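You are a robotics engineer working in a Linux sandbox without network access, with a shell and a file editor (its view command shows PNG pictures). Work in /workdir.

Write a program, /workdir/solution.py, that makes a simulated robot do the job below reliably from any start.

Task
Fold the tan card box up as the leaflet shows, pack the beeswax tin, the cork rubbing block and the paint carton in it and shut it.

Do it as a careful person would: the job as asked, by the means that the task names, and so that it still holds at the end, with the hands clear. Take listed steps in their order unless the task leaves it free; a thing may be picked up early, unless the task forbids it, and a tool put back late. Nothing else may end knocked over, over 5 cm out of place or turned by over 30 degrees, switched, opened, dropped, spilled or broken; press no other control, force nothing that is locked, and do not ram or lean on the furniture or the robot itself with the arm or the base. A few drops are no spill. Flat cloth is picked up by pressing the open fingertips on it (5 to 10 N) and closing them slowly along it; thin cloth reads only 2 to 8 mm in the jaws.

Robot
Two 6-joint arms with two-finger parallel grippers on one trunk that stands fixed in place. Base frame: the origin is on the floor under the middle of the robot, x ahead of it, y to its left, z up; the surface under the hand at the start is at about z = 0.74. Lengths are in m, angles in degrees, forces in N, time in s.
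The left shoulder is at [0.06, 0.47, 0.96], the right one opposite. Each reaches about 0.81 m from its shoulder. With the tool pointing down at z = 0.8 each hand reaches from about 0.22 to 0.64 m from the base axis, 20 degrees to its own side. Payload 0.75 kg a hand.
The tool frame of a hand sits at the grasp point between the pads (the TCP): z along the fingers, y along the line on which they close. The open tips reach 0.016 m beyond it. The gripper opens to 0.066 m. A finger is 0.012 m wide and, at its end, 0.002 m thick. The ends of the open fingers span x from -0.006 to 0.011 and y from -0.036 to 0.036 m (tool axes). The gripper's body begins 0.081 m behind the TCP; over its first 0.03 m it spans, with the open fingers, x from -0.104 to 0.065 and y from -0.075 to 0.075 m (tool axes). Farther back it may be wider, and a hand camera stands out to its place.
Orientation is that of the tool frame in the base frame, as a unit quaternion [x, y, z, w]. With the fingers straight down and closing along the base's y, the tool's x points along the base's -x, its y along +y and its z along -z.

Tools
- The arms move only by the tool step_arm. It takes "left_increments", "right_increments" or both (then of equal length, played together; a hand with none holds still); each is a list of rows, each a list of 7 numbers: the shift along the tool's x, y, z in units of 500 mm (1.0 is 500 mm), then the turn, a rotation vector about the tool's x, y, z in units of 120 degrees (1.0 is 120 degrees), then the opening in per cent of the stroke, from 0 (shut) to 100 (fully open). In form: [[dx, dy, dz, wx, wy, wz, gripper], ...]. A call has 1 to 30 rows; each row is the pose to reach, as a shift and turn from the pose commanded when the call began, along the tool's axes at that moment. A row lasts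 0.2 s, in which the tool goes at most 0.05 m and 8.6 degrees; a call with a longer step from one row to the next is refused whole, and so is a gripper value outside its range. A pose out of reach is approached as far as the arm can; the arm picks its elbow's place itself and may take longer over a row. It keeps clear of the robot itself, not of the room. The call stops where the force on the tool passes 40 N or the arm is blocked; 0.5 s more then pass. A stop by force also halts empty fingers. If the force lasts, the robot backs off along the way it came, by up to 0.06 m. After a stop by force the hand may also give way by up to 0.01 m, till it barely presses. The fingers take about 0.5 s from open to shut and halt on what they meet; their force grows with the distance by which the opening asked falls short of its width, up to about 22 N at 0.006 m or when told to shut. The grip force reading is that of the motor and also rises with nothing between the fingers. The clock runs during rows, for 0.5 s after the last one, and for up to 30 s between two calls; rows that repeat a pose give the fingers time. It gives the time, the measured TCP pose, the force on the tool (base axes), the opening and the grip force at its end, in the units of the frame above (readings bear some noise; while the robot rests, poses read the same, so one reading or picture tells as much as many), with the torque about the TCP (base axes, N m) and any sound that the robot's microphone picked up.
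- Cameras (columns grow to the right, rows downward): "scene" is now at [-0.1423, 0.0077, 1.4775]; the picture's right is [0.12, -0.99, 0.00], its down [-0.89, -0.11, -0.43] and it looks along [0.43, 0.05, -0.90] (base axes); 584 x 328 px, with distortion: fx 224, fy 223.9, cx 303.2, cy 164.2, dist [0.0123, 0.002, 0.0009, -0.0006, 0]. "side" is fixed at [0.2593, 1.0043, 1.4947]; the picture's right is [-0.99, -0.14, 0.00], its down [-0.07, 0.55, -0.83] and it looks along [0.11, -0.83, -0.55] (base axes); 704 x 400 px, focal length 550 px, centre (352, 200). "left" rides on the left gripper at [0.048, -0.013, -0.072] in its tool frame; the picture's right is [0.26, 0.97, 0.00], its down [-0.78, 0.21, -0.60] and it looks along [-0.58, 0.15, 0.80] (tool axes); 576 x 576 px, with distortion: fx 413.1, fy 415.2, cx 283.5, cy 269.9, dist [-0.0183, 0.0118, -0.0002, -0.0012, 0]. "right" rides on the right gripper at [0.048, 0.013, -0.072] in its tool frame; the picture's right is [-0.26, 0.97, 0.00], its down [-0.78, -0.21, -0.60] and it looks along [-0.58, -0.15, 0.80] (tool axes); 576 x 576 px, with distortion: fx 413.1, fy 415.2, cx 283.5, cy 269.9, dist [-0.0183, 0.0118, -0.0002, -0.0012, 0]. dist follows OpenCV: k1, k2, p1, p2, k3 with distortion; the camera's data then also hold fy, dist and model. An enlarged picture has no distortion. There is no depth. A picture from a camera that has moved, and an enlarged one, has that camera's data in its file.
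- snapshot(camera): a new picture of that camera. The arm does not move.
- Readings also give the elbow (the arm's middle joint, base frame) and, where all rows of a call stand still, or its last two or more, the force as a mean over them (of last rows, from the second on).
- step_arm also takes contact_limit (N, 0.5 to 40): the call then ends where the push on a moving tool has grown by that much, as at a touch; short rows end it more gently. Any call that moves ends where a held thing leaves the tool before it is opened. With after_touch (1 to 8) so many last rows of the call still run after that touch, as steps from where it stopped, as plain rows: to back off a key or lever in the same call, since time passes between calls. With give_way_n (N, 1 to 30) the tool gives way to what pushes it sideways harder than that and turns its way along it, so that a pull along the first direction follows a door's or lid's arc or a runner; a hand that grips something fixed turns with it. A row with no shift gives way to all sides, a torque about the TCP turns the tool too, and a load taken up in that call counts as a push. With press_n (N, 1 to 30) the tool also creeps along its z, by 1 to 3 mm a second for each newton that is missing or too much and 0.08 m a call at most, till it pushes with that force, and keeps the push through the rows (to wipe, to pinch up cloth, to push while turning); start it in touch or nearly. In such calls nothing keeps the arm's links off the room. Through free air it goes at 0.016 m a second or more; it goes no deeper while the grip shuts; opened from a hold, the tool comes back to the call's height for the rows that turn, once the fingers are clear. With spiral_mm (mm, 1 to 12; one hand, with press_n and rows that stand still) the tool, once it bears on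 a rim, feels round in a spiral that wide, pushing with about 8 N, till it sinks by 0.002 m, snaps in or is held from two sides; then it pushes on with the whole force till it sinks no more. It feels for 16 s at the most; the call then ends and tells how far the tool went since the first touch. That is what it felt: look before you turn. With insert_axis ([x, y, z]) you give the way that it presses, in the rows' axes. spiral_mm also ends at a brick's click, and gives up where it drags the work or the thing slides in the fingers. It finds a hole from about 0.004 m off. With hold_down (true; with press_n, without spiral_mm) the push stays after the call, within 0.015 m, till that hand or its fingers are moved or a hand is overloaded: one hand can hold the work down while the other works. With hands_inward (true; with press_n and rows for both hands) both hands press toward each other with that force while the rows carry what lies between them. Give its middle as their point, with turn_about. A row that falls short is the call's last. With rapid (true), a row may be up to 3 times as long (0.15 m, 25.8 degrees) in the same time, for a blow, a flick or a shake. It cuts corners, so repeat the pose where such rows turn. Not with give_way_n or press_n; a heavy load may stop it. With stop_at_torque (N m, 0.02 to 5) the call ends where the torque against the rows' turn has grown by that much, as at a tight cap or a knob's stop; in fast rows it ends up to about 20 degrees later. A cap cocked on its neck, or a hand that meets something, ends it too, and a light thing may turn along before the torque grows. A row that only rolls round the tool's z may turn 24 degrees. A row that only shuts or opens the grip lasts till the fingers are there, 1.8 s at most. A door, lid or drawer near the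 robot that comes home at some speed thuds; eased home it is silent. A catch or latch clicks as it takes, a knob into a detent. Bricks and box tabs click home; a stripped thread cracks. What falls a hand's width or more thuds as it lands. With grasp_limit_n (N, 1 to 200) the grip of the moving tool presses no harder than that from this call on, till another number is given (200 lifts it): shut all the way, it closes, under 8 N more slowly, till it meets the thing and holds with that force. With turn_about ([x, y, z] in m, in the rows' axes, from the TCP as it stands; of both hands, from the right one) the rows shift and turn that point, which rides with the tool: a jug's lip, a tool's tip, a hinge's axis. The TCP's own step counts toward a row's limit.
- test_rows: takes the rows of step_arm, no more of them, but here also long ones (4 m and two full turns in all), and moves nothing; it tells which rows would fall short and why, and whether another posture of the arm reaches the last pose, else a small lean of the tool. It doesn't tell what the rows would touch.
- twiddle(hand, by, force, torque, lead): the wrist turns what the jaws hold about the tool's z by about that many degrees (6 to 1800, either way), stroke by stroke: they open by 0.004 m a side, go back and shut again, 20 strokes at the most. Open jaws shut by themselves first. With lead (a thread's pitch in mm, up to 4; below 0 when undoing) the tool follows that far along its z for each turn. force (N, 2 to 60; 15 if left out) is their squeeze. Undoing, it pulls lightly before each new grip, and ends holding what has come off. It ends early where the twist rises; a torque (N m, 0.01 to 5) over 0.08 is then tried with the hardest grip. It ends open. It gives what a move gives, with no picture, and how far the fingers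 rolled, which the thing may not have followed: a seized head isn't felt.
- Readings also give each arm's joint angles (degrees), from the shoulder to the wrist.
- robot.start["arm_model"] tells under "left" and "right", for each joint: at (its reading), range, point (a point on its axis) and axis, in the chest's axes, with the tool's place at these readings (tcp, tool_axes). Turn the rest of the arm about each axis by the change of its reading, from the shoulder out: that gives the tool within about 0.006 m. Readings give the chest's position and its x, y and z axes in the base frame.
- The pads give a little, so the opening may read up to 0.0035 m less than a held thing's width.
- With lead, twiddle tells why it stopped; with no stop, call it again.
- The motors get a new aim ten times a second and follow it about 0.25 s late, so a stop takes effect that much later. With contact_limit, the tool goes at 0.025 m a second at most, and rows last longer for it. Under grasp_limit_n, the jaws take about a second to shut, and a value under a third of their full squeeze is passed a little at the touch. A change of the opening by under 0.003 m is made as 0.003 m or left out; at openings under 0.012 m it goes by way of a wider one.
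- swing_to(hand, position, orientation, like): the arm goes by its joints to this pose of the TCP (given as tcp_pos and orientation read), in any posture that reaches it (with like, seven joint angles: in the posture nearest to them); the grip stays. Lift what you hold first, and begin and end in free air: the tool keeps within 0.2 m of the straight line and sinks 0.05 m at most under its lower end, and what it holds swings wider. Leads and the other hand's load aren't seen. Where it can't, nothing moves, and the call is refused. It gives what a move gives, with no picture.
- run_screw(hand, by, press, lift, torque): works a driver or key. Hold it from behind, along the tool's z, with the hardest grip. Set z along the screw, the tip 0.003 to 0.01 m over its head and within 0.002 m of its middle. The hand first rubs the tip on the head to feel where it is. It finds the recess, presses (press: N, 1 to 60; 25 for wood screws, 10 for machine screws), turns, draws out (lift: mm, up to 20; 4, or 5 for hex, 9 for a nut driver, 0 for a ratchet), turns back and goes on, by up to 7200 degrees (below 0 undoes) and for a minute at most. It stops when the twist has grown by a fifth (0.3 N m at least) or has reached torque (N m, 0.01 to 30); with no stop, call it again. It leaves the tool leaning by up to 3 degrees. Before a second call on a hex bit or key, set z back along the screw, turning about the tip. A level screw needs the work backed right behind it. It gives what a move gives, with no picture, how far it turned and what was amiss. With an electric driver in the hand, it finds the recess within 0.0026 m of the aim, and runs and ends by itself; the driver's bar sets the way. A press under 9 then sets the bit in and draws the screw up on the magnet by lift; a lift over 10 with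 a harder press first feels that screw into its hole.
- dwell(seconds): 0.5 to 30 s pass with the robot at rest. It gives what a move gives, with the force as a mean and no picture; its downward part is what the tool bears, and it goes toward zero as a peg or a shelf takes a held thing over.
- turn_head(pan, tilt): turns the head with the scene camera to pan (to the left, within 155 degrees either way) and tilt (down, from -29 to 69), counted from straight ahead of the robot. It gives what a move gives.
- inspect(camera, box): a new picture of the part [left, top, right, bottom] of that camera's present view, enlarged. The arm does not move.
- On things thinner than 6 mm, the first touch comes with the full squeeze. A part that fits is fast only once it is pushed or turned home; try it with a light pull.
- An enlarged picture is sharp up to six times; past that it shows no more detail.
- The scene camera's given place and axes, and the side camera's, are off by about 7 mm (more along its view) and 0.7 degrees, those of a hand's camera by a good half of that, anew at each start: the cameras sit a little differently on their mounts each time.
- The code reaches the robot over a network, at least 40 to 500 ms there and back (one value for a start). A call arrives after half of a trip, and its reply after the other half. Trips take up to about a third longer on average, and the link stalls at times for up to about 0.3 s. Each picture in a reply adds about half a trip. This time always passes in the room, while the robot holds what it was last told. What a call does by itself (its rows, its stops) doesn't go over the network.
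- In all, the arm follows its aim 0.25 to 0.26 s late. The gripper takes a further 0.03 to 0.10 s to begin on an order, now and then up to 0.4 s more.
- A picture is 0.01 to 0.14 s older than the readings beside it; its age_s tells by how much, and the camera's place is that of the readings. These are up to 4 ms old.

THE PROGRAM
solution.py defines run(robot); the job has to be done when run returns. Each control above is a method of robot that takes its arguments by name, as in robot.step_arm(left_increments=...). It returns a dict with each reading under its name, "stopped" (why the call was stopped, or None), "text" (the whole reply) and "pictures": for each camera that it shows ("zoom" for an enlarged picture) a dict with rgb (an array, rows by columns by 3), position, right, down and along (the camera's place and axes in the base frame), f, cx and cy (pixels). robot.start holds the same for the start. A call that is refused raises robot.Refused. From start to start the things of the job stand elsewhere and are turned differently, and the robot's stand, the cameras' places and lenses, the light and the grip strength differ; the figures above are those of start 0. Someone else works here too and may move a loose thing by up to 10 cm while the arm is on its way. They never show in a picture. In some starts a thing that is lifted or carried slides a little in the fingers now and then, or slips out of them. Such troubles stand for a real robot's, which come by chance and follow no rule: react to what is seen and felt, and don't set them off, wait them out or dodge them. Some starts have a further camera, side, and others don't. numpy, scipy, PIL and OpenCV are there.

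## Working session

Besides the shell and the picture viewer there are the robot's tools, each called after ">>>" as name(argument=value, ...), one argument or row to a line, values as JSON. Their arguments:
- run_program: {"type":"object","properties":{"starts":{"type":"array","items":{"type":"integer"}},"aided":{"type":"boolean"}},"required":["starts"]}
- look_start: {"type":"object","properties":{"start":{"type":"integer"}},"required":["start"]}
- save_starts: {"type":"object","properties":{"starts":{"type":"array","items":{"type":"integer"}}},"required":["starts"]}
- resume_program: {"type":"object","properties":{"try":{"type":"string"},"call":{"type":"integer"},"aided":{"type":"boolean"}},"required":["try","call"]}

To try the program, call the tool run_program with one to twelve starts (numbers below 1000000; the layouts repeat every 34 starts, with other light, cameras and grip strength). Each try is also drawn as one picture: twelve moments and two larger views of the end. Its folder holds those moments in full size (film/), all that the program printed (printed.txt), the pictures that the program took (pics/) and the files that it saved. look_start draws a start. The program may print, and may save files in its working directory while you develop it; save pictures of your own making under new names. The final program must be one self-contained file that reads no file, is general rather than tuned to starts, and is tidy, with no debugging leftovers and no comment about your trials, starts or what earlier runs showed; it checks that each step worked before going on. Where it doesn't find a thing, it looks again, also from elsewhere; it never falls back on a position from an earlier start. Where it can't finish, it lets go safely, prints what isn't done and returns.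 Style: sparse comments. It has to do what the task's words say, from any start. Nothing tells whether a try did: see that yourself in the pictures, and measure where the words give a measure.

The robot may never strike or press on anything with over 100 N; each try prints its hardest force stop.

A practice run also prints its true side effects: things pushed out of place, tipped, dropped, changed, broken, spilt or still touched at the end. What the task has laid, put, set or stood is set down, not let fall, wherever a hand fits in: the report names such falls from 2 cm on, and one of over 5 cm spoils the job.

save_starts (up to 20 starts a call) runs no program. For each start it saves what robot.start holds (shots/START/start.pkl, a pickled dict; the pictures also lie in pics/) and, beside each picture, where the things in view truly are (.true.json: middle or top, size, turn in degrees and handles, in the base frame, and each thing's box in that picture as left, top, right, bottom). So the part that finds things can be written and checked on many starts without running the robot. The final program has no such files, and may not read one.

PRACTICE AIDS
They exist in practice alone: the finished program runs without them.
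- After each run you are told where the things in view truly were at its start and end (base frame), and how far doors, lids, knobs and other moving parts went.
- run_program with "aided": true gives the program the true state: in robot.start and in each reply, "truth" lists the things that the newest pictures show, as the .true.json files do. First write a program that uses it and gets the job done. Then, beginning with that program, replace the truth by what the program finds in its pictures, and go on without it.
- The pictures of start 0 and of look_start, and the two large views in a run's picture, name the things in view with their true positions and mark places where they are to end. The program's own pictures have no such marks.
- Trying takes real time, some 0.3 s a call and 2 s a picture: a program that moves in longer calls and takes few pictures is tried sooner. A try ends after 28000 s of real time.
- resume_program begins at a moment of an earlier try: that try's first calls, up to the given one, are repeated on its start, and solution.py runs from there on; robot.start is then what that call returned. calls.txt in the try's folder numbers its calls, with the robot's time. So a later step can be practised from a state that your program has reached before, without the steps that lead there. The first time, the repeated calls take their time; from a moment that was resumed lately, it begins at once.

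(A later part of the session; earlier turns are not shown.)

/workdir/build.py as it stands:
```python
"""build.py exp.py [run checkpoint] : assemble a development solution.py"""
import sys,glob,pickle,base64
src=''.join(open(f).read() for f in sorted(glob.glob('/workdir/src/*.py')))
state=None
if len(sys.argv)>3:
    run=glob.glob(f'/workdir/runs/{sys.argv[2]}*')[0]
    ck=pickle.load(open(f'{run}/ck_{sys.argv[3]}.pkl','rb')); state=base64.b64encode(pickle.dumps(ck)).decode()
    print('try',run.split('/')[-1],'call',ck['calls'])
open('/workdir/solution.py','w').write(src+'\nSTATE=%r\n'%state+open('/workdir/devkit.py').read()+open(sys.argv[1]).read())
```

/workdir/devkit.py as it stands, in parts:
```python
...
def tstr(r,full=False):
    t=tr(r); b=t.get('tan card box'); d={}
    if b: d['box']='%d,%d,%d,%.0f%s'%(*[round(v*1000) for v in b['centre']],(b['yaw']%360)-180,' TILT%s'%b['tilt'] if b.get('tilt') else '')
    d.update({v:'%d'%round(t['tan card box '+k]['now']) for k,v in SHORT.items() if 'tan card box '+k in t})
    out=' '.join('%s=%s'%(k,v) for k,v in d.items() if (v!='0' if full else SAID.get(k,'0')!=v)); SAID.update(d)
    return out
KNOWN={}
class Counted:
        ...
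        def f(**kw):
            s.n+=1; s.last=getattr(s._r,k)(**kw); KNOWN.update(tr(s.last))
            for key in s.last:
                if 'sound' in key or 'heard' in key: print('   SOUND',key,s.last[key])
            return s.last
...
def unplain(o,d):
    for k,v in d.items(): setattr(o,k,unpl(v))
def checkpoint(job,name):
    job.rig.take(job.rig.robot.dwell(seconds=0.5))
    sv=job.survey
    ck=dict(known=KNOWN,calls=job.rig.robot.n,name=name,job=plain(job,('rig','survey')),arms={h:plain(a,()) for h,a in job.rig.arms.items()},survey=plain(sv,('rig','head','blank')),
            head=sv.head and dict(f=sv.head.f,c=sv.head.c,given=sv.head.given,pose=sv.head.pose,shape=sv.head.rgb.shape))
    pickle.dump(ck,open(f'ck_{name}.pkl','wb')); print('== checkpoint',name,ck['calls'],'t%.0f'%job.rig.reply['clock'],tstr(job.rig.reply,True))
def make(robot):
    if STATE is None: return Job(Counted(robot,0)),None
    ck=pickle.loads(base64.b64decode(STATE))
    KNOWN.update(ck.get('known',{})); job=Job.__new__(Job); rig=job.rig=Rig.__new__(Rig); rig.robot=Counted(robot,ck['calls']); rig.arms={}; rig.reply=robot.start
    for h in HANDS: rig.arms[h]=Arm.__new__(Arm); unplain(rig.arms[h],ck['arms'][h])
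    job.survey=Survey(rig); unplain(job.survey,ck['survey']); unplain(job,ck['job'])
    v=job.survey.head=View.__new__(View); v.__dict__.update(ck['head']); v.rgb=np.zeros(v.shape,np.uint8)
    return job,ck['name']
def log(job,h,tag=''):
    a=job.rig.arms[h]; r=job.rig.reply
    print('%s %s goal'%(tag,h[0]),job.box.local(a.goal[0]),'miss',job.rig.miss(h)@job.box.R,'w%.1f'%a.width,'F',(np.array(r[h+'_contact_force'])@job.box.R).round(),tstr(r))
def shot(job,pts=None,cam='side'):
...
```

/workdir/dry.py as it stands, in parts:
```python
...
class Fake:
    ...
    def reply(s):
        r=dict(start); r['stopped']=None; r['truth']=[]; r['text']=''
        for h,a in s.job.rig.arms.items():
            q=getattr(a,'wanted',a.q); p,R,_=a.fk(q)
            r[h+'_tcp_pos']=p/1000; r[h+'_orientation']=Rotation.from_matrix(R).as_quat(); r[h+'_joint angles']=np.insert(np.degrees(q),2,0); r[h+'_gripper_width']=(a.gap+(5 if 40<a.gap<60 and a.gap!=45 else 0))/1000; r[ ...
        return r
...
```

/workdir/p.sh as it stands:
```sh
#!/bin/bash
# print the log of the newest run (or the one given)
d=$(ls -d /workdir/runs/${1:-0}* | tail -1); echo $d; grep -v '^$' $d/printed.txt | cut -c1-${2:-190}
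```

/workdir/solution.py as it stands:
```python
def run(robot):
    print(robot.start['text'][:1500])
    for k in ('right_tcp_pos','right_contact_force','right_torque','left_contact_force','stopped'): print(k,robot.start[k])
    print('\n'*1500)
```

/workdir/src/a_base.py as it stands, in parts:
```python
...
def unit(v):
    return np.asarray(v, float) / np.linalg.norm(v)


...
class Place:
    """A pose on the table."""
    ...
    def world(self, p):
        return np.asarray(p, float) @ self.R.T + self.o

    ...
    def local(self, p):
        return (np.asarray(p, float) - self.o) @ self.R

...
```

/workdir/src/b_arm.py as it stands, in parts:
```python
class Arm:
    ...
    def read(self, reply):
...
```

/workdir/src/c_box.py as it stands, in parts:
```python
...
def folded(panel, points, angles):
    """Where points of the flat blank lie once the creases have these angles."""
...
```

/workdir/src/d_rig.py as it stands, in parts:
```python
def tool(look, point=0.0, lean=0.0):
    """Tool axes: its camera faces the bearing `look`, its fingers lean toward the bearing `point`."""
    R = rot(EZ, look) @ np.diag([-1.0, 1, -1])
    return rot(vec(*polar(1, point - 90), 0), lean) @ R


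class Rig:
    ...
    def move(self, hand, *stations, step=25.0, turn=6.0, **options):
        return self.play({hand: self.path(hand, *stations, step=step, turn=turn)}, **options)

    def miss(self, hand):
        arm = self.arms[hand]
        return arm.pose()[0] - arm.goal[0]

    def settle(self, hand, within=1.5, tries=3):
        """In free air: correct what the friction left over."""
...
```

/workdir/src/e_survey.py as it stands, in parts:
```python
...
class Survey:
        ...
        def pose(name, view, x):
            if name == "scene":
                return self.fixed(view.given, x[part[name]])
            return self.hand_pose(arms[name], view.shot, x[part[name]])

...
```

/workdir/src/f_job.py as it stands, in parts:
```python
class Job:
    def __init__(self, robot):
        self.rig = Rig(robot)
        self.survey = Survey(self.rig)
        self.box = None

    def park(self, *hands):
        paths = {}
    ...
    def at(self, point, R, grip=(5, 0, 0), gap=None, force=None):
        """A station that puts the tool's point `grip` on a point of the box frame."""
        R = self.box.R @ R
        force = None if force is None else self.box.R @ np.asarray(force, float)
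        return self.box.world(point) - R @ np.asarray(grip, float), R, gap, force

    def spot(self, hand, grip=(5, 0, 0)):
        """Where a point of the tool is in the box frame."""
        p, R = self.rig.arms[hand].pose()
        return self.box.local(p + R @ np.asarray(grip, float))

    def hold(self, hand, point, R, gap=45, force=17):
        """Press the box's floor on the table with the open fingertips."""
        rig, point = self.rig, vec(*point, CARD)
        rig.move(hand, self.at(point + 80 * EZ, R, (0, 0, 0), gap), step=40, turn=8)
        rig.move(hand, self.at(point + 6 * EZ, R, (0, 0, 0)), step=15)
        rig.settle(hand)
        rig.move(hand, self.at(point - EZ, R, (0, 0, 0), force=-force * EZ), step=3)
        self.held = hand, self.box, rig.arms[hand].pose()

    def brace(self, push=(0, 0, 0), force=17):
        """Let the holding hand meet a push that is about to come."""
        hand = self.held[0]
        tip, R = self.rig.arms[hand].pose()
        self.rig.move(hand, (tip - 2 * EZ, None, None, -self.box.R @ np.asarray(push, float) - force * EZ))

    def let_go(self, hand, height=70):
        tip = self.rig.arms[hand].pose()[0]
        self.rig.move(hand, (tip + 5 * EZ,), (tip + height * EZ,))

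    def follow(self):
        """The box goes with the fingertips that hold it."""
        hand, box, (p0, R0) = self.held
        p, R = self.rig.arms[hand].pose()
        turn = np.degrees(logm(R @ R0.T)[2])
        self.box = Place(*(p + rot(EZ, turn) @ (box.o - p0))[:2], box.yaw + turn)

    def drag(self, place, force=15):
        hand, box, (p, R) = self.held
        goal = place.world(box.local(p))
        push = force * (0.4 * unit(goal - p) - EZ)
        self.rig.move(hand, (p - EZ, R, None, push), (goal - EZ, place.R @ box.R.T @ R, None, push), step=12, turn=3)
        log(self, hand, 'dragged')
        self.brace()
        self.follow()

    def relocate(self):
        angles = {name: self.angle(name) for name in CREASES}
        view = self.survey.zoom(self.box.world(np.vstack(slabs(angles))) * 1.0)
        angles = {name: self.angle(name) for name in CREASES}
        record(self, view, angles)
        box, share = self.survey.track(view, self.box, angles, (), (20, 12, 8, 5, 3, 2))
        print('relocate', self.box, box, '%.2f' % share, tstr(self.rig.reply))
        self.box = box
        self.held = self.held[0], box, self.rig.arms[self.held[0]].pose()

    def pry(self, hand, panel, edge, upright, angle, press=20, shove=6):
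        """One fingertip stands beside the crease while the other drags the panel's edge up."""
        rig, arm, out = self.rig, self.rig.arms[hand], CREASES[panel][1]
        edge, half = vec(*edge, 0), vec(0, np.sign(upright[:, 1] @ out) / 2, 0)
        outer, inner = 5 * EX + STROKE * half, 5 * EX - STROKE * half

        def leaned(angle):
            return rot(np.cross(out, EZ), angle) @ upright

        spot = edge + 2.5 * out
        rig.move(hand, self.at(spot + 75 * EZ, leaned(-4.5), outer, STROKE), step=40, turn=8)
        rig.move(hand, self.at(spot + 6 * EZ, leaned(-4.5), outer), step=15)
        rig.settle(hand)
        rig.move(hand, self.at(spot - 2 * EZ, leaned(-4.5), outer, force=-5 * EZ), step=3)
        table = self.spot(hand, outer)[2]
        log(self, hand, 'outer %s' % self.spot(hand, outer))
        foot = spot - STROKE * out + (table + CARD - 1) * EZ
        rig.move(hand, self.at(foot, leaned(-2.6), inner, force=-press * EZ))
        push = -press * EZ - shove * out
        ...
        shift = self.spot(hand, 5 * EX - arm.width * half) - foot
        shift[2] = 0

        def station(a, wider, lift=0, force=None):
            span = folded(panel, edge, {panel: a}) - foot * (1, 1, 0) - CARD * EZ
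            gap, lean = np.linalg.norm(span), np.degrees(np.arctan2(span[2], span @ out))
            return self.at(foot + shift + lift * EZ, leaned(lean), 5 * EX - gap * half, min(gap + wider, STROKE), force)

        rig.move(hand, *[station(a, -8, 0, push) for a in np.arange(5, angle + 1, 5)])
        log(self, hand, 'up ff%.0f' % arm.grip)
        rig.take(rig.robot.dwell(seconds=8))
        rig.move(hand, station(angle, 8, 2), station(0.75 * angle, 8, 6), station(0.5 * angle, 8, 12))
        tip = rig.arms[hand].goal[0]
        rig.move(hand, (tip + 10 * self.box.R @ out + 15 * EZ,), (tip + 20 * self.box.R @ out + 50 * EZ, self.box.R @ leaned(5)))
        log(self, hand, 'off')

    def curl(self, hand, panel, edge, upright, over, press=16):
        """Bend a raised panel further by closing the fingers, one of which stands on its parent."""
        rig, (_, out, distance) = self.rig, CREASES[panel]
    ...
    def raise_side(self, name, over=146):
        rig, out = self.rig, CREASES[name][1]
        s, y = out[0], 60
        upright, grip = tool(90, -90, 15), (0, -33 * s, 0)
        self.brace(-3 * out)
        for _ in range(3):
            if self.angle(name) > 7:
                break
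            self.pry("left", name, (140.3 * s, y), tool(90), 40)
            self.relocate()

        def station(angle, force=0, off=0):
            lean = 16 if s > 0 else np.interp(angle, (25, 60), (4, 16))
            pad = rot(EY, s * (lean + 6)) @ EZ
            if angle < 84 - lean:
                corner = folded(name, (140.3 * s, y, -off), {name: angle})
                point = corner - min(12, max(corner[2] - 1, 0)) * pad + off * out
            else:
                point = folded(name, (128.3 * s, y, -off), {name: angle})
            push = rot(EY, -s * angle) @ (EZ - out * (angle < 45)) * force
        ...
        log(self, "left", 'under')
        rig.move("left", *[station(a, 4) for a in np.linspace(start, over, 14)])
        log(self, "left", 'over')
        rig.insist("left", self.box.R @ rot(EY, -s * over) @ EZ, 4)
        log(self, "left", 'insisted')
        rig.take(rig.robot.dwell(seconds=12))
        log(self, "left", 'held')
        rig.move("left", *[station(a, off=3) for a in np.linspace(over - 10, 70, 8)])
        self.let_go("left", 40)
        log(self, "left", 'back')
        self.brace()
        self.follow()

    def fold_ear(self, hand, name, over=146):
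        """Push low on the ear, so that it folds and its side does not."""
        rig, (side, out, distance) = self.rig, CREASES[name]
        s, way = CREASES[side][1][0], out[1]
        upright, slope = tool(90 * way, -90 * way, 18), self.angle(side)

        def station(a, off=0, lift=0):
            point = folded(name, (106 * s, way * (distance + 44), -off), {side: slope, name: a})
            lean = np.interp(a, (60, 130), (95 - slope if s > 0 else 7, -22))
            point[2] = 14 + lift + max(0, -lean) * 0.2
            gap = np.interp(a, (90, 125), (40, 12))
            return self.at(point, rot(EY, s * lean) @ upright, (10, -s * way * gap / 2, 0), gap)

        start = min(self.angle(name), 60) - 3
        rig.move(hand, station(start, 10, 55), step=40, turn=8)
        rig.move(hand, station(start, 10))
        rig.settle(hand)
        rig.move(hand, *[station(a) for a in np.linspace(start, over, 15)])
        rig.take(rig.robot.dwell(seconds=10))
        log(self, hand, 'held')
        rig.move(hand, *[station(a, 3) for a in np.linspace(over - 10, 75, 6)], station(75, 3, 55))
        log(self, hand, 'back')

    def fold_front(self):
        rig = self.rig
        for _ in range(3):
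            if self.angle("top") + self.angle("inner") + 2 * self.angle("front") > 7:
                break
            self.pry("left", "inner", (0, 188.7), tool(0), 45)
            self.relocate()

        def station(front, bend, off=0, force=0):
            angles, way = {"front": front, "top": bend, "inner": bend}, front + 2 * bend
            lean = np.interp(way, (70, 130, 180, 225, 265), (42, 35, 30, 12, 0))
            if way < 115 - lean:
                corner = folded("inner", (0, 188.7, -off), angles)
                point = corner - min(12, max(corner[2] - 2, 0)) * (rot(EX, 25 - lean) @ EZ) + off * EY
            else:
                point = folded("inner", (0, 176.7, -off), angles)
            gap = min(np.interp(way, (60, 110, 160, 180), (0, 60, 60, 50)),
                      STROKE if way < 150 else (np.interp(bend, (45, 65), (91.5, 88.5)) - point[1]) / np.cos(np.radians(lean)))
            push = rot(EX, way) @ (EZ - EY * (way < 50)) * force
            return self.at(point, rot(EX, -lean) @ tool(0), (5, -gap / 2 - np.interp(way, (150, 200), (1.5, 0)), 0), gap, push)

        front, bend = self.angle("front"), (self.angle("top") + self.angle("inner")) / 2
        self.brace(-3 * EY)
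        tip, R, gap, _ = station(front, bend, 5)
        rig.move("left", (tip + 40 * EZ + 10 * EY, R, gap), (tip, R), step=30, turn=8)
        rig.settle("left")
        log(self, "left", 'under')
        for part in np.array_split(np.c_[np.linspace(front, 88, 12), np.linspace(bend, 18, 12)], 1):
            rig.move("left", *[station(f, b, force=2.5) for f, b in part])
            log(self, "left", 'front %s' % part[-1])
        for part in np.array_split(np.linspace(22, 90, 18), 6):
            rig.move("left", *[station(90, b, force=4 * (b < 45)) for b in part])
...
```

>>> resume_program(
  try="035_start7",
  call=86,
)

```text
start 7: the program ran to its end; ended at 144 s after 0 calls; force stops 1, the hardest at 40 N; side effects: kit is still touched; picture: runs/036_start7/film.png
truly, at the start (base frame, m): tan card box middle [0.382, -0.002, 0.741], turned -179.0 degrees; beeswax tin middle [0.594, -0.267, 0.75], turned 9.0 degrees; tan card box inside top [0.382, -0.004, 0.743], turned -179.0 degrees; cork rubbing block middle [0.614, -0.112, 0.75], turned 108.0 degrees; paint carton middle [0.589, 0.057, 0.75], turned -151.0 degrees; tan card box front wall middle [0.38, 0.109, 0.741], turned to -0.0 degrees (shut 90.0, open 0.0); tan card box wall top middle [0.38, 0.137, 0.741], turned to -0.0 degrees (shut 90.0, open 0.0); tan card box right front ear middle [0.264, 0.108, 0.741], turned to -0.0 degrees (shut 90.0, open 0.0); tan card box right side middle [0.266, -0.005, 0.741], turned to 0.0 degrees (shut 90.0, open 0.0); tan card box inner wall middle [0.379, 0.164, 0.741], turned to -0.0 degrees (shut 90.0, open 0.0); tan card box left front ear middle [0.496, 0.112, 0.741], turned to -0.0 degrees (shut 90.0, open 0.0); tan card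 box left side middle [0.499, 0.0, 0.741], turned to 0.0 degrees (shut 90.0, open 0.0); tan card box back wall middle [0.385, -0.114, 0.741], turned to -0.0 degrees (shut 90.0, open 0.0); tan card box right lid wing middle [0.281, -0.225, 0.741], turned to 0.0 degrees (shut 90.0, open 0.0); tan card box right back ear middle [0.269, -0.115, 0.741], turned to 0.0 degrees (shut 90.0, open 0.0); tan card box lid middle [0.387, -0.22, 0.741], turned to 0.0 degrees (shut 90.0, open 0.0)
truly, at the end (base frame, m): tan card box middle [0.381, 0.047, 0.741], turned -179.0 degrees; beeswax tin middle [0.594, -0.267, 0.75], turned 9.0 degrees; tan card box inside top [0.381, 0.045, 0.743], turned -179.0 degrees; cork rubbing block middle [0.614, -0.112, 0.75], turned 108.0 degrees; paint carton middle [0.589, 0.057, 0.75], turned -151.0 degrees; tan card box left front ear middle [0.495, 0.161, 0.742], turned to 0.7 degrees (shut 90.0, open 0.0); tan card box back wall middle [0.382, -0.065, 0.741], turned to 0.0 degrees (shut 90.0, open 0.0); tan card box left side middle [0.497, 0.048, 0.742], turned to 1.2 degrees (shut 90.0, open 0.0); tan card box right side middle [0.288, 0.045, 0.766], turned to 87.2 degrees (shut 90.0, open 0.0); tan card box right back ear middle [0.284, -0.065, 0.766], turned to -12.6 degrees (shut 90.0, open 0.0); tan card box front wall middle [0.379, 0.158, 0.742], turned to 0.6 degrees (shut 90.0, open 0.0); tan card box left back ear middle [0.498, -0.063, 0.742], turned to 0.5 degrees (shut 90.0, open 0.0); tan card box wall top middle [0.379, 0.186, 0.742], turned to -0.0 degrees (shut 90.0, open 0.0); tan card box inner wall middle [0.379, 0.213, 0.742], turned to -0.0 degrees (shut 90.0, open 0.0); tan card box lid middle [0.384, -0.171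, 0.742], turned to -0.0 degrees (shut 90.0, open 0.0); tan card box right front ear middle [0.28, 0.157, 0.766], turned to -12.7 degrees (shut 90.0, open 0.0)
truly, parts that move: tan card box front wall turns from 90 (shut) to 0 (open) degrees: -0 at the start, -0 to 0.6 on the way, 0.6 at the end; tan card box wall top turns from 90 (shut) to 0 (open) degrees: -0 at the start, -0 to -0 on the way, -0 at the end; tan card box right front ear turns from 90 (shut) to 0 (open) degrees: -0 at the start, -27.9 to 0.1 on the way, -12.7 at the end; tan card box right side turns from 90 (shut) to 0 (open) degrees: 0 at the start, 0 to 146.5 on the way, 87.2 at the end; tan card box inner wall turns from 90 (shut) to 0 (open) degrees: -0 at the start, -0 to -0 on the way, -0 at the end; tan card box left front ear turns from 90 (shut) to 0 (open) degrees: -0 at the start, -0 to 0.7 on the way, 0.7 at the end; tan card box left side turns from 90 (shut) to 0 (open) degrees: 0 at the start, 0 to 1.2 on the way, 1.2 at the end; tan card box back wall turns from 90 (shut) to 0 (open) degrees: -0 at the start, -0 to 0.1 on the way, 0 at the end
7635]
right_orientation: [0.68, 0.668, 0.219, -0.207]
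right_contact_force: [-3.3, -3.6, 2.3]
right_torque: [0.06, -0.05, -0.05]
right_gripper_width: 0.045
right_finger_force: 0.2
right_joint angles: [47.3, 45.4, 0.0, 86.8, 50.1, 29.1, 97.6]
right_elbow: [0.2331, -0.2822, 1.1279]
left joints allow a turn about the tool's z of: [290.0, -50.0]
chest position: [-0.0001, -0.0, 0.9601]
chest axes: [[1.0, 0.0, 0.0001], [0.0, 1.0, 0.0], [-0.0001, 0.0, 1.0]]
head pan, tilt: [0.1, 51.9]
stops so far: 1, the hardest at 40 N
stopped in row 2 (right hand): the force on the tool passed its limit at 40 N (the readings are from after the stop); the commanded pose is now the measured one
right_tcp_pos [0.3886, -0.0043, 0.7635]
right_contact_force [-3.3, -3.6, 2.3]
right_torque [0.06, -0.05, -0.05]
left_contact_force [-15.2, 12.5, 2.3]
stopped stopped in row 2 (right hand): the force on the tool passed its limit at 40 N (the readings are from after the stop); the commanded pose is now the measured one
```

```bash
cd /workdir && ./p.sh 0 700
```

```text
/workdir/runs/036_start7
clock: 144.4
left_tcp_pos: [0.498, 0.1186, 0.7616]
left_orientation: [-0.654, 0.755, 0.037, 0.012]
left_contact_force: [-15.2, 12.5, 2.3]
left_torque: [-0.06, -0.21, 0.0]
left_gripper_width: 0.0538
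left_finger_force: 0.1
left_joint angles: [39.4, 60.6, 0.0, 47.8, -2.0, 75.6, 121.7]
left_elbow: [0.284, 0.2849, 1.0549]
right_tcp_pos: [0.3886, -0.0043, 0.7635]
right_orientation: [0.68, 0.668, 0.219, -0.207]
right_contact_force: [-3.3, -3.6, 2.3]
right_torque: [0.06, -0.05, -0.05]
right_gripper_width: 0.045
right_finger_force: 0.2
right_joint angles: [47.3, 45.4, 0.0, 86.8, 50.1, 29.1, 97.6]
right_elbow: [0.2331, -0.2822, 1.1279]
left joints allow a turn about the tool's z of: [290.0, -50.0]
chest position: [-0.0001, -0.0, 0.9601]
chest axes: [[1.0, 0.0, 0.0001], [0.0, 1.0, 0.0], [-0.0001, 0.0, 1.0]]
head pan, tilt: [0.1, 51.9]
stops so far: 1, the hardest at 40 N
stopped in row 2 (right hand): the force on the tool passed its limit at 40 N (the readings are from after the stop); the commanded pose is now the measured one
right_tcp_pos [0.3886, -0.0043, 0.7635]
right_contact_force [-3.3, -3.6, 2.3]
right_torque [0.06, -0.05, -0.05]
left_contact_force [-15.2, 12.5, 2.3]
stopped stopped in row 2 (right hand): the force on the tool passed its limit at 40 N (the readings are from after the stop); the commanded pose is now the measured one
```

```bash
cd /workdir && python3 - <<'E'
s=open('src/f_job.py').read()
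old=s[s.index("    def hold("):s.index("    def relocate(")]
new='''    def hold(self, hand, push=(0, 0, 0), force=17):
        """Press the box's floor on the table with the open fingertips, ready for a push that is to come."""
        rig, side = self.rig, 1 if hand == "left" else -1
        if self.holder != hand:
            self.release()
            point, R = vec(0, 40 * side, CARD), tool(90 * side, -90 * side, 33)
            if np.linalg.norm(self.spot(hand) - point) > 45:
                rig.move(hand, self.at(point + 90 * EZ, R, (0, 0, 0), 45), step=40, turn=8)
            rig.move(hand, self.at(point + 7 * EZ, R, (0, 0, 0), 45), step=15)
            rig.move(hand, self.at(point - EZ, R, (0, 0, 0), force=-force * EZ), step=3)
            self.holder = hand
        tip = rig.arms[hand].pose()[0]
        rig.move(hand, (tip - 2 * EZ, None, None, -self.box.R @ np.asarray(push, float) - force * EZ))

    def release(self):
        if self.holder:
            self.rise(self.holder, 20)
            self.holder = None

    def rise(self, hand, height=70):
        tip = self.rig.arms[hand].pose()[0]
        self.rig.move(hand, (tip + 5 * EZ,), (tip + height * EZ,))

    def drag(self, place, force=15):
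        hand, box = self.holder, self.box
        p, R = self.rig.arms[hand].pose()
        goal = place.world(box.local(p))
        push = force * (0.4 * unit(goal - p) - EZ)
        self.rig.move(hand, (p - EZ, R, None, push), (goal - EZ, place.R @ box.R.T @ R, None, push), step=12, turn=3)
        self.box = place
        self.release()
        self.relocate()

'''
s=s.replace(old,new)
s=s.replace("        self.held = self.held[0], box, self.rig.arms[self.held[0]].pose()\n","")
s=s.replace("        self.box = None\n","        self.box = None\n        self.holder = None\n")
s=s.replace("press=20, shove=6","press=20, shove=4")
s=s.replace("        spot = edge + 2.5 * out\n","        self.release()\n        self.relocate()\n        spot = edge + 2.5 * out\n")
s=s.replace("for a in np.arange(5, angle + 1, 5)])","for a in np.r_[1:10:2, 12:angle + 1:4]])")
s=s.replace('''        log(self, hand, 'off')

    def curl(''','''        log(self, hand, 'off')
        self.relocate()

    def curl(''')
s=s.replace("        self.brace(-3 * out)\n","")
s=s.replace('''tool(90), 40)
            self.relocate()
''','''tool(90), 40)
        self.hold("right", -3 * out)
        self.relocate()
''')
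s=s.replace('''tool(0), 45)
            self.relocate()
''','''tool(0), 44)
        self.hold("right", -3 * EY)
        self.relocate()
''')
s=s.replace("        self.brace(-3 * EY)\n","")
s=s.replace("        self.brace()\n        self.follow()\n","")
s=s.replace("self.let_go(","self.rise(")
s=s.replace("        upright, slope = tool(90 * way","        self.hold(HANDS[hand == \"left\"])\n        self.relocate()\n        upright, slope = tool(90 * way")
open('src/f_job.py','w').write(s)
s=open('devkit.py').read()
s=s.replace("print('%s %s goal'%(tag,h[0]),job.box.local(a.goal[0]),'miss',job.rig.miss(h)@job.box.R,'w%.1f'%a.width,'F',(np.array(r[h+'_contact_force'])@job.box.R).round(),tstr(r))",
 "f=lambda v:','.join('%d'%round(x) for x in v); print(tag,h[0],f(job.box.local(a.goal[0])),'m',f(job.rig.miss(h)@job.box.R),'w%.0f'%a.width,'F',f(np.array(r[h+'_contact_force'])@job.box.R),tstr(r))")
s=s.replace("unplain(job,ck['job'])","job.holder='right'; unplain(job,ck['job'])")
open('devkit.py','w').write(s)
s=open('src/f_job.py').read()
s=s.replace("print('relocate', self.box, box, '%.2f' % share, tstr(self.rig.reply))","said(self, box, share)")
open('src/f_job.py','w').write(s)
open('devkit.py','a').write('''
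def said(job,box,share):
    b=KNOWN.get('tan card box'); t=tstr(job.rig.reply)
    e=np.array([box.x-b['centre'][0]*1000,box.y-b['centre'][1]*1000,(box.yaw-b['yaw'])%360-180]) if b else 0*EX
    if share<0.7 or np.abs(e-getattr(job,'off',e)).max()>2.0 or not hasattr(job,'off'): print('reloc',box,'err',e,'%.2f'%share,t)
    elif t: print('   ',t)
    if not hasattr(job,'off'): job.off=e
''')
E
cat > exp.py <<'E'
def experiment(job,at):
    rig=job.rig
    job.release(); job.hold('right'); job.release()
    job.raise_side('near side'); checkpoint(job,'near'); job.raise_side('far side'); checkpoint(job,'sides')
    job.fold_ear('left','near front ear'); job.fold_ear('left','far front ear'); checkpoint(job,'ears')
    job.fold_front(); job.park('left'); job.relocate(); checkpoint(job,'front')
E
python3 build.py exp.py 028 A && python3 dry.py 7
```

```text
try 028_start7 call 42
dry ok, 34 lines
 ! {'ldeck': 11} experiment:952 raise_side:763 pry:697
 ! {'ldeck': 11} experiment:952 raise_side:763 pry:699
 ! {'ldeck': 14} experiment:952 raise_side:763 pry:703
 ! {'ldeck': 14} experiment:952 raise_side:763 pry:706
 ! {'ldeck': 14} experiment:952 raise_side:763 pry:710
 ! {'ldeck': 15} experiment:952 raise_side:763 pry:720
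 ! {'ldeck': 12} experiment:952 raise_side:780
```

>>> resume_program(
  try="028_start7",
  call=42,
  aided=true,
)

```text
start 7: the program ran to its end; ended at 184 s after 60 calls; force stops 0; side effects: none; picture: runs/037_start7/film.png
truly, at the start (base frame, m): tan card box middle [0.382, -0.002, 0.741], turned -179.0 degrees; beeswax tin middle [0.594, -0.267, 0.75], turned 9.0 degrees; tan card box inside top [0.382, -0.004, 0.743], turned -179.0 degrees; cork rubbing block middle [0.614, -0.112, 0.75], turned 108.0 degrees; paint carton middle [0.589, 0.057, 0.75], turned -151.0 degrees; tan card box front wall middle [0.38, 0.109, 0.741], turned to -0.0 degrees (shut 90.0, open 0.0); tan card box wall top middle [0.38, 0.137, 0.741], turned to -0.0 degrees (shut 90.0, open 0.0); tan card box right front ear middle [0.264, 0.108, 0.741], turned to -0.0 degrees (shut 90.0, open 0.0); tan card box right side middle [0.266, -0.005, 0.741], turned to 0.0 degrees (shut 90.0, open 0.0); tan card box inner wall middle [0.379, 0.164, 0.741], turned to -0.0 degrees (shut 90.0, open 0.0); tan card box left front ear middle [0.496, 0.112, 0.741], turned to -0.0 degrees (shut 90.0, open 0.0); tan card box left side middle [0.499, 0.0, 0.741], turned to 0.0 degrees (shut 90.0, open 0.0); tan card box back wall middle [0.385, -0.114, 0.741], turned to -0.0 degrees (shut 90.0, open 0.0); tan card box right lid wing middle [0.281, -0.225, 0.741], turned to 0.0 degrees (shut 90.0, open 0.0); tan card box right back ear middle [0.269, -0.115, 0.741], turned to 0.0 degrees (shut 90.0, open 0.0); tan card box lid middle [0.387, -0.22, 0.741], turned to 0.0 degrees (shut 90.0, open 0.0)
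truly, at the end (base frame, m): tan card box middle [0.4, 0.037, 0.741], turned 179.0 degrees; beeswax tin middle [0.594, -0.267, 0.75], turned 9.0 degrees; tan card box inside top [0.4, 0.036, 0.743], turned 179.0 degrees; cork rubbing block middle [0.614, -0.112, 0.75], turned 108.0 degrees; paint carton middle [0.589, 0.057, 0.75], turned -151.0 degrees; tan card box back wall middle [0.398, -0.074, 0.742], turned to 0.0 degrees (shut 90.0, open 0.0); tan card box right front ear middle [0.302, 0.151, 0.766], turned to -12.4 degrees (shut 90.0, open 0.0); tan card box right side middle [0.307, 0.039, 0.766], turned to 87.1 degrees (shut 90.0, open 0.0); tan card box right back ear middle [0.299, -0.071, 0.766], turned to -12.4 degrees (shut 90.0, open 0.0); tan card box left side middle [0.516, 0.036, 0.742], turned to 0.2 degrees (shut 90.0, open 0.0); tan card box left back ear middle [0.514, -0.075, 0.742], turned to 0.2 degrees (shut 90.0, open 0.0); tan card box front wall middle [0.401, 0.149, 0.742], turned to 0.1 degrees (shut 90.0, open 0.0); tan card box wall top middle [0.402, 0.176, 0.742], turned to -0.0 degrees (shut 90.0, open 0.0); tan card box inner wall middle [0.402, 0.204, 0.742], turned to -0.0 degrees (shut 90.0, open 0.0); tan card box lid middle [0.396, -0.18, 0.742], turned to -0.0 degrees (shut 90.0, open 0.0); tan card box left lid wing middle [0.502, -0.185, 0.742], turned to 0.0 degrees (shut 90.0, open 0.0)
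truly, parts that move: tan card box front wall turns from 90 (shut) to 0 (open) degrees: -0 at the start, -0 to 0.6 on the way, 0.1 at the end; tan card box wall top turns from 90 (shut) to 0 (open) degrees: -0 at the start, -0.1 to -0 on the way, -0 at the end; tan card box right front ear turns from 90 (shut) to 0 (open) degrees: -0 at the start, -27.9 to 0.7 on the way, -12.4 at the end; tan card box right side turns from 90 (shut) to 0 (open) degrees: 0 at the start, 0 to 146.1 on the way, 87.1 at the end; tan card box inner wall turns from 90 (shut) to 0 (open) degrees: -0 at the start, -0 to -0 on the way, -0 at the end; tan card box left front ear turns from 90 (shut) to 0 (open) degrees: -0 at the start, -0 to 0.5 on the way, 0.5 at the end; tan card box left side turns from 90 (shut) to 0 (open) degrees: 0 at the start, 0 to 0.4 on the way, 0.2 at the end; tan card box back wall turns from 90 (shut) to 0 (open) degrees: -0 at the start, -0 to 0.1 on the way, 0 at the end
ut ff14 l -110,65,1 m 0,0,1 w61 F -7,8,21 box=386,43,741,1
up ff0 l -105,65,17 m 1,0,-1 w51 F -14,9,21 box=389,42,741,0 RS=1
off l -129,65,71 m 3,-1,-1 w66 F 6,-10,-2 box=394,40,742,0 RFE=1
outer [-143.2   60.2    0.2] l -110,65,1 m 0,0,2 w66 F -1,1,14 
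shut ff10 l -110,65,1 m -1,0,1 w60 F -6,6,18 box=393,41,741,0 RFE=0 FW=1
up ff7 l -106,65,17 m -1,-1,1 w53 F -15,10,22 box=394,40,741,0 RS=38 RFE=1
off l -130,65,71 m 1,-1,-2 w66 F 6,-10,-3 box=399,38,741,0 RS=18 FW=0
    box=399,39,741,0
under l -109,60,3 m 1,-1,0 w66 F 6,-8,-6 
over l -30,60,32 m -3,0,2 w66 F -14,13,14 box=400,38,741,-1 RS=140 RFE=-8 RBE=-8
insisted l -30,60,32 m -1,0,0 w66 F -12,9,12 RS=144 RFE=-22 RBE=-22
held l -30,60,32 m 0,-1,-1 w66 F -9,6,11 RS=146 RFE=-28 RBE=-28
back l -77,61,83 m -2,1,-2 w66 F 0,2,-7 RS=87 RFE=-12 RBE=-12
== checkpoint near 100 t182 box=400,38,741,-1 RS=87 RFE=-12 RBE=-12
    box=400,37,741,-1
FAILED the left hand can't reach [513.  92. 818.] ['experiment:952', 'raise_side:763', 'pry:696']
```

```bash
cd /workdir && ./p.sh | head -48
```

```text
/workdir/runs/037_start7
reloc (383.4, 37.9, 0.3 deg) err [ 3.4 -7.1 -0.7] 0.94 box=380,45,741,1
outer [-143.    61.3    0.3] l -110,65,1 m 0,1,2 w66 F -3,6,15 
shut ff13 l -110,65,1 m -1,2,1 w61 F -3,3,23 box=379,46,741,1
up ff0 l -106,67,17 m 0,0,0 w52 F -14,9,21 box=382,45,741,1
off l -130,67,71 m 1,-1,-1 w66 F 6,-10,-3 box=386,43,741,0
outer [-142.4   60.4    0.5] l -110,65,1 m 0,0,3 w66 F 0,4,16 
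shut ff14 l -110,65,1 m 0,0,1 w61 F -7,8,21 box=386,43,741,1
up ff0 l -105,65,17 m 1,0,-1 w51 F -14,9,21 box=389,42,741,0 RS=1
off l -129,65,71 m 3,-1,-1 w66 F 6,-10,-2 box=394,40,742,0 RFE=1
outer [-143.2   60.2    0.2] l -110,65,1 m 0,0,2 w66 F -1,1,14 
shut ff10 l -110,65,1 m -1,0,1 w60 F -6,6,18 box=393,41,741,0 RFE=0 FW=1
up ff7 l -106,65,17 m -1,-1,1 w53 F -15,10,22 box=394,40,741,0 RS=38 RFE=1
off l -130,65,71 m 1,-1,-2 w66 F 6,-10,-3 box=399,38,741,0 RS=18 FW=0
    box=399,39,741,0
under l -109,60,3 m 1,-1,0 w66 F 6,-8,-6 
over l -30,60,32 m -3,0,2 w66 F -14,13,14 box=400,38,741,-1 RS=140 RFE=-8 RBE=-8
insisted l -30,60,32 m -1,0,0 w66 F -12,9,12 RS=144 RFE=-22 RBE=-22
held l -30,60,32 m 0,-1,-1 w66 F -9,6,11 RS=146 RFE=-28 RBE=-28
back l -77,61,83 m -2,1,-2 w66 F 0,2,-7 RS=87 RFE=-12 RBE=-12
== checkpoint near 100 t182 box=400,38,741,-1 RS=87 RFE=-12 RBE=-12
    box=400,37,741,-1
FAILED the left hand can't reach [513.  92. 818.] ['experiment:952', 'raise_side:763', 'pry:696'] 
```

```bash
cd /workdir && cat > exp.py <<'E'
def probe(self, hand, panel, edge, upright, press=20, shove=4, lean0=-2.6, over=7):
    rig, arm, out = self.rig, self.rig.arms[hand], CREASES[panel][1]
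    edge, half = vec(*edge, 0), vec(0, np.sign(upright[:, 1] @ out) / 2, 0)
    outer, inner = 5 * EX + STROKE * half, 5 * EX - STROKE * half
    leaned=lambda a: rot(np.cross(out, EZ), a) @ upright
    def say(t):
        i,o=self.spot(hand,5*EX-arm.width*half),self.spot(hand,5*EX+arm.width*half); F=np.array(rig.reply[hand+'_contact_force'])@self.box.R
        b=KNOWN['tan card box']['centre']; db=(vec(*b)*1000-b0)@self.box.R@out
        print('%s w%.1f g%.0f in %.1f,%.1f out %.1f,%.1f F%.0f,%.0f box%.0f a%.1f'%(t,arm.width,arm.grip,(i-edge)@out,i[2],(o-edge)@out,o[2],F@out,F[2],db,self.angle(panel)+self.angle('top')*(panel=='inner')))
    self.release(); self.relocate(); b0=vec(*KNOWN['tan card box']['centre'])*1000
    spot = edge + 2.5 * out
    rig.move(hand, self.at(spot + 75 * EZ, leaned(-4.5), outer, STROKE), step=40, turn=8)
    rig.move(hand, self.at(spot + 6 * EZ, leaned(-4.5), outer), step=15)
    rig.settle(hand)
    rig.move(hand, self.at(spot - 2 * EZ, leaned(-4.5), outer, force=-5 * EZ), step=3); say('land')
    table = self.spot(hand, outer)[2]
    foot = spot - STROKE * out + (table + CARD - 1) * EZ
    rig.move(hand, self.at(foot, leaned(lean0), inner, force=-press * EZ)); say('press')
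    push = -press * EZ - shove * out
    rig.move(hand, *[(None, None, 57, -press * EZ)] * 3); say('shut')
    rig.move(hand, (None, None, None, self.box.R @ push)); say('shove')
    foot = edge - (arm.width + 1) * out + foot[2] * EZ
    shift = self.spot(hand, 5 * EX - arm.width * half) - foot; shift[2] = 0
    for a in (1,3,5,8,12):
        span = folded(panel, edge, {panel: a}) - foot * (1, 1, 0) - CARD * EZ
        gap, lean = np.linalg.norm(span), np.degrees(np.arctan2(span[2], span @ out))
        rig.move(hand,self.at(foot + shift, leaned(lean), 5 * EX - gap * half, gap-1-over, push)); say('a%d'%a)
    rig.move(hand,(None,None,66,push)); self.rise(hand,70)
def experiment(job,at):
    rig=job.rig
    job.hold('right'); job.drag(Place(378,42,0)); checkpoint(job,'B')
    for k in range(3): probe(job,'left','far side',(140.3,60),tool(90))
E
python3 build.py exp.py 037 near && python3 dry.py 7
```

```text
try 037_start7 call 100
dry ok, 32 lines
```

>>> resume_program(
  try="037_start7",
  call=100,
  aided=true,
)

```text
start 7: the program ran to its end; ended at 237 s after 53 calls; force stops 0; side effects: none; picture: runs/038_start7/film.png
truly, at the start (base frame, m): tan card box middle [0.382, -0.002, 0.741], turned -179.0 degrees; beeswax tin middle [0.594, -0.267, 0.75], turned 9.0 degrees; tan card box inside top [0.382, -0.004, 0.743], turned -179.0 degrees; cork rubbing block middle [0.614, -0.112, 0.75], turned 108.0 degrees; paint carton middle [0.589, 0.057, 0.75], turned -151.0 degrees; tan card box front wall middle [0.38, 0.109, 0.741], turned to -0.0 degrees (shut 90.0, open 0.0); tan card box wall top middle [0.38, 0.137, 0.741], turned to -0.0 degrees (shut 90.0, open 0.0); tan card box right front ear middle [0.264, 0.108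, 0.741], turned to -0.0 degrees (shut 90.0, open 0.0); tan card box right side middle [0.266, -0.005, 0.741], turned to 0.0 degrees (shut 90.0, open 0.0); tan card box inner wall middle [0.379, 0.164, 0.741], turned to -0.0 degrees (shut 90.0, open 0.0); tan card box left front ear middle [0.496, 0.112, 0.741], turned to -0.0 degrees (shut 90.0, open 0.0); tan card box left side middle [0.499, 0.0, 0.741], turned to 0.0 degrees (shut 90.0, open 0.0); tan card box back wall middle [0.385, -0.114, 0.741], turned to -0.0 degrees (shut 90.0, open 0.0); tan card box right lid wing middle [0.281, -0.225, 0.741], turned to 0.0 degrees (shut 90.0, open 0.0); tan card box right back ear middle [0.269, -0.115, 0.741], turned to 0.0 degrees (shut 90.0, open 0.0); tan card box lid middle [0.387, -0.22, 0.741], turned to 0.0 degrees (shut 90.0, open 0.0)
truly, at the end (base frame, m): tan card box middle [0.355, 0.042, 0.742], turned -177.0 degrees; beeswax tin middle [0.594, -0.267, 0.75], turned 9.0 degrees; tan card box inside top [0.355, 0.04, 0.743], turned -177.0 degrees; cork rubbing block middle [0.614, -0.112, 0.75], turned 108.0 degrees; paint carton middle [0.589, 0.057, 0.75], turned -151.0 degrees; tan card box back wall middle [0.36, -0.069, 0.742], turned to -0.0 degrees (shut 90.0, open 0.0); tan card box left front ear middle [0.465, 0.16, 0.742], turned to 1.0 degrees (shut 90.0, open 0.0); tan card box left side middle [0.471, 0.048, 0.742], turned to 0.7 degrees (shut 90.0, open 0.0); tan card box right side middle [0.262, 0.038, 0.766], turned to 86.3 degrees (shut 90.0, open 0.0); tan card box left back ear middle [0.476, -0.063, 0.742], turned to 0.3 degrees (shut 90.0, open 0.0); tan card box right back ear middle [0.261, -0.073, 0.766], turned to -12.4 degrees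 (shut 90.0, open 0.0); tan card box front wall middle [0.349, 0.153, 0.742], turned to 0.3 degrees (shut 90.0, open 0.0); tan card box wall top middle [0.348, 0.181, 0.742], turned to -0.1 degrees (shut 90.0, open 0.0); tan card box lid middle [0.365, -0.175, 0.741], turned to 0.0 degrees (shut 90.0, open 0.0); tan card box inner wall middle [0.347, 0.208, 0.742], turned to -0.0 degrees (shut 90.0, open 0.0); tan card box right front ear middle [0.25, 0.149, 0.766], turned to -12.3 degrees (shut 90.0, open 0.0)
truly, parts that move: tan card box front wall turns from 90 (shut) to 0 (open) degrees: -0 at the start, -0 to 0.6 on the way, 0.3 at the end; tan card box wall top turns from 90 (shut) to 0 (open) degrees: -0 at the start, -0.1 to -0 on the way, -0.1 at the end; tan card box right front ear turns from 90 (shut) to 0 (open) degrees: -0 at the start, -27.9 to 0.7 on the way, -12.3 at the end; tan card box right side turns from 90 (shut) to 0 (open) degrees: 0 at the start, 0 to 146.1 on the way, 86.3 at the end; tan card box inner wall turns from 90 (shut) to 0 (open) degrees: -0 at the start, -0 to -0 on the way, -0 at the end; tan card box left front ear turns from 90 (shut) to 0 (open) degrees: -0 at the start, -0 to 1 on the way, 1 at the end; tan card box left side turns from 90 (shut) to 0 (open) degrees: 0 at the start, -0.1 to 11.7 on the way, 0.7 at the end; tan card box back wall turns from 90 (shut) to 0 (open) degrees: -0 at the start, -0 to 0.1 on the way, -0 at the end

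press w65.1 g0 in -61.7,3.0 out 3.4,0.0 F8,18 box0 a1.3
shut w59.7 g9 in -59.2,2.9 out 0.5,0.4 F9,20 box0 a1.5
shove w59.5 g9 in -59.2,3.1 out 0.3,0.5 F-3,17 box0 a1.3
a1 w56.8 g13 in -57.7,3.1 out -1.0,0.5 F6,22 box-2 a1.2
a3 w56.8 g13 in -57.8,2.9 out -1.0,2.0 F12,20 box-2 a3.1
a5 w56.6 g13 in -57.8,3.0 out -1.2,3.6 F12,18 box-2 a5.0
a8 w56.6 g12 in -57.9,2.9 out -1.3,5.9 F13,17 box-2 a7.8
a12 w56.3 g12 in -57.8,3.2 out -1.9,9.4 F13,18 box-2 a11.7
    box=363,44,742,1 LS=0 RS=86
land w65.1 g0 in -63.0,5.1 out 1.9,0.0 F-19,12 box0 a0.0
press w65.1 g0 in -62.8,3.1 out 2.2,-0.0 F6,18 box0 a0.0
shut w60.3 g10 in -60.1,3.0 out 0.1,0.4 F3,18 box0 a-0.0
shove w60.3 g10 in -60.3,3.2 out -0.0,0.5 F-3,16 box0 a-0.0
a1 w54.1 g3 in -58.8,3.0 out -4.7,0.8 F11,21 box-5 a1.1
a3 w53.9 g2 in -58.8,2.9 out -4.9,1.8 F14,16 box-5 a2.3
a5 w53.9 g2 in -58.8,2.9 out -4.9,3.4 F12,18 box-5 a3.8
a8 w53.8 g1 in -58.8,2.9 out -5.0,5.7 F12,18 box-5 a5.2
a12 w52.6 g0 in -58.8,3.0 out -6.5,8.6 F10,18 box-5 a0.7
```

```bash
cd /workdir && ./p.sh | head -20
```

```text
/workdir/runs/038_start7
    box=376,47,741,0 RS=87 RFE=-12 RBE=-12
== checkpoint B 105 t187 box=376,47,741,0 RS=87 RFE=-12 RBE=-12
land w65.4 g0 in -62.8,4.7 out 2.4,-0.2 F-4,10 box0 a-0.1
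press w65.3 g0 in -62.7,3.3 out 2.5,0.0 F7,17 box0 a-0.1
shut w60.3 g10 in -59.8,3.0 out 0.4,0.2 F7,18 box0 a0.0
shove w60.3 g10 in -60.0,3.1 out 0.2,0.4 F16,17 box0 a0.1
a1 w53.1 g1 in -56.5,3.2 out -3.5,0.9 F5,21 box-4 a1.2
a3 w53.1 g1 in -56.7,3.2 out -3.6,2.2 F14,19 box-4 a1.9
a5 w53.1 g1 in -56.7,3.1 out -3.6,3.5 F14,18 box-4 a2.5
a8 w52.5 g0 in -56.9,2.9 out -4.5,5.4 F14,18 box-4 a1.3
a12 w52.2 g0 in -56.8,3.0 out -4.9,8.5 F14,18 box-4 a1.3
    box=368,45,742,1 LS=1 LFE=1
land w65.4 g0 in -61.8,4.8 out 3.5,-0.1 F-4,10 box0 a1.3
press w65.1 g0 in -61.7,3.0 out 3.4,0.0 F8,18 box0 a1.3
shut w59.7 g9 in -59.2,2.9 out 0.5,0.4 F9,20 box0 a1.5
shove w59.5 g9 in -59.2,3.1 out 0.3,0.5 F-3,17 box0 a1.3
a1 w56.8 g13 in -57.7,3.1 out -1.0,0.5 F6,22 box-2 a1.2
a3 w56.8 g13 in -57.8,2.9 out -1.0,2.0 F12,20 box-2 a3.1
a5 w56.6 g13 in -57.8,3.0 out -1.2,3.6 F12,18 box-2 a5.0
```

```bash
cd /workdir && python3 - <<'E'
s=open('exp.py').read()
s=s.replace("rig.move(hand, *[(None, None, 57, -press * EZ)] * 3); say('shut')","rig.move(hand, *[(None, None, 52, -press * EZ)] * 6, grasp_limit_n=limit); say('shut')")
s=s.replace("over=7):","over=7, limit=11):").replace("for a in (1,3,5,8,12):","for a in (2,6,12):").replace("; say('land')","").replace("; say('press')","").replace("; say('shove')","")
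s=s[:s.index("def experiment")]+'''def experiment(job,at):
    for k in (11,9,13,7,11): print(k); probe(job,'left','far side',(140.3,60),tool(90),limit=k)
'''
open('exp.py','w').write(s)
E
python3 build.py exp.py 038 B && python3 dry.py 7
```

```text
try 038_start7 call 105
dry ok, 25 lines
```

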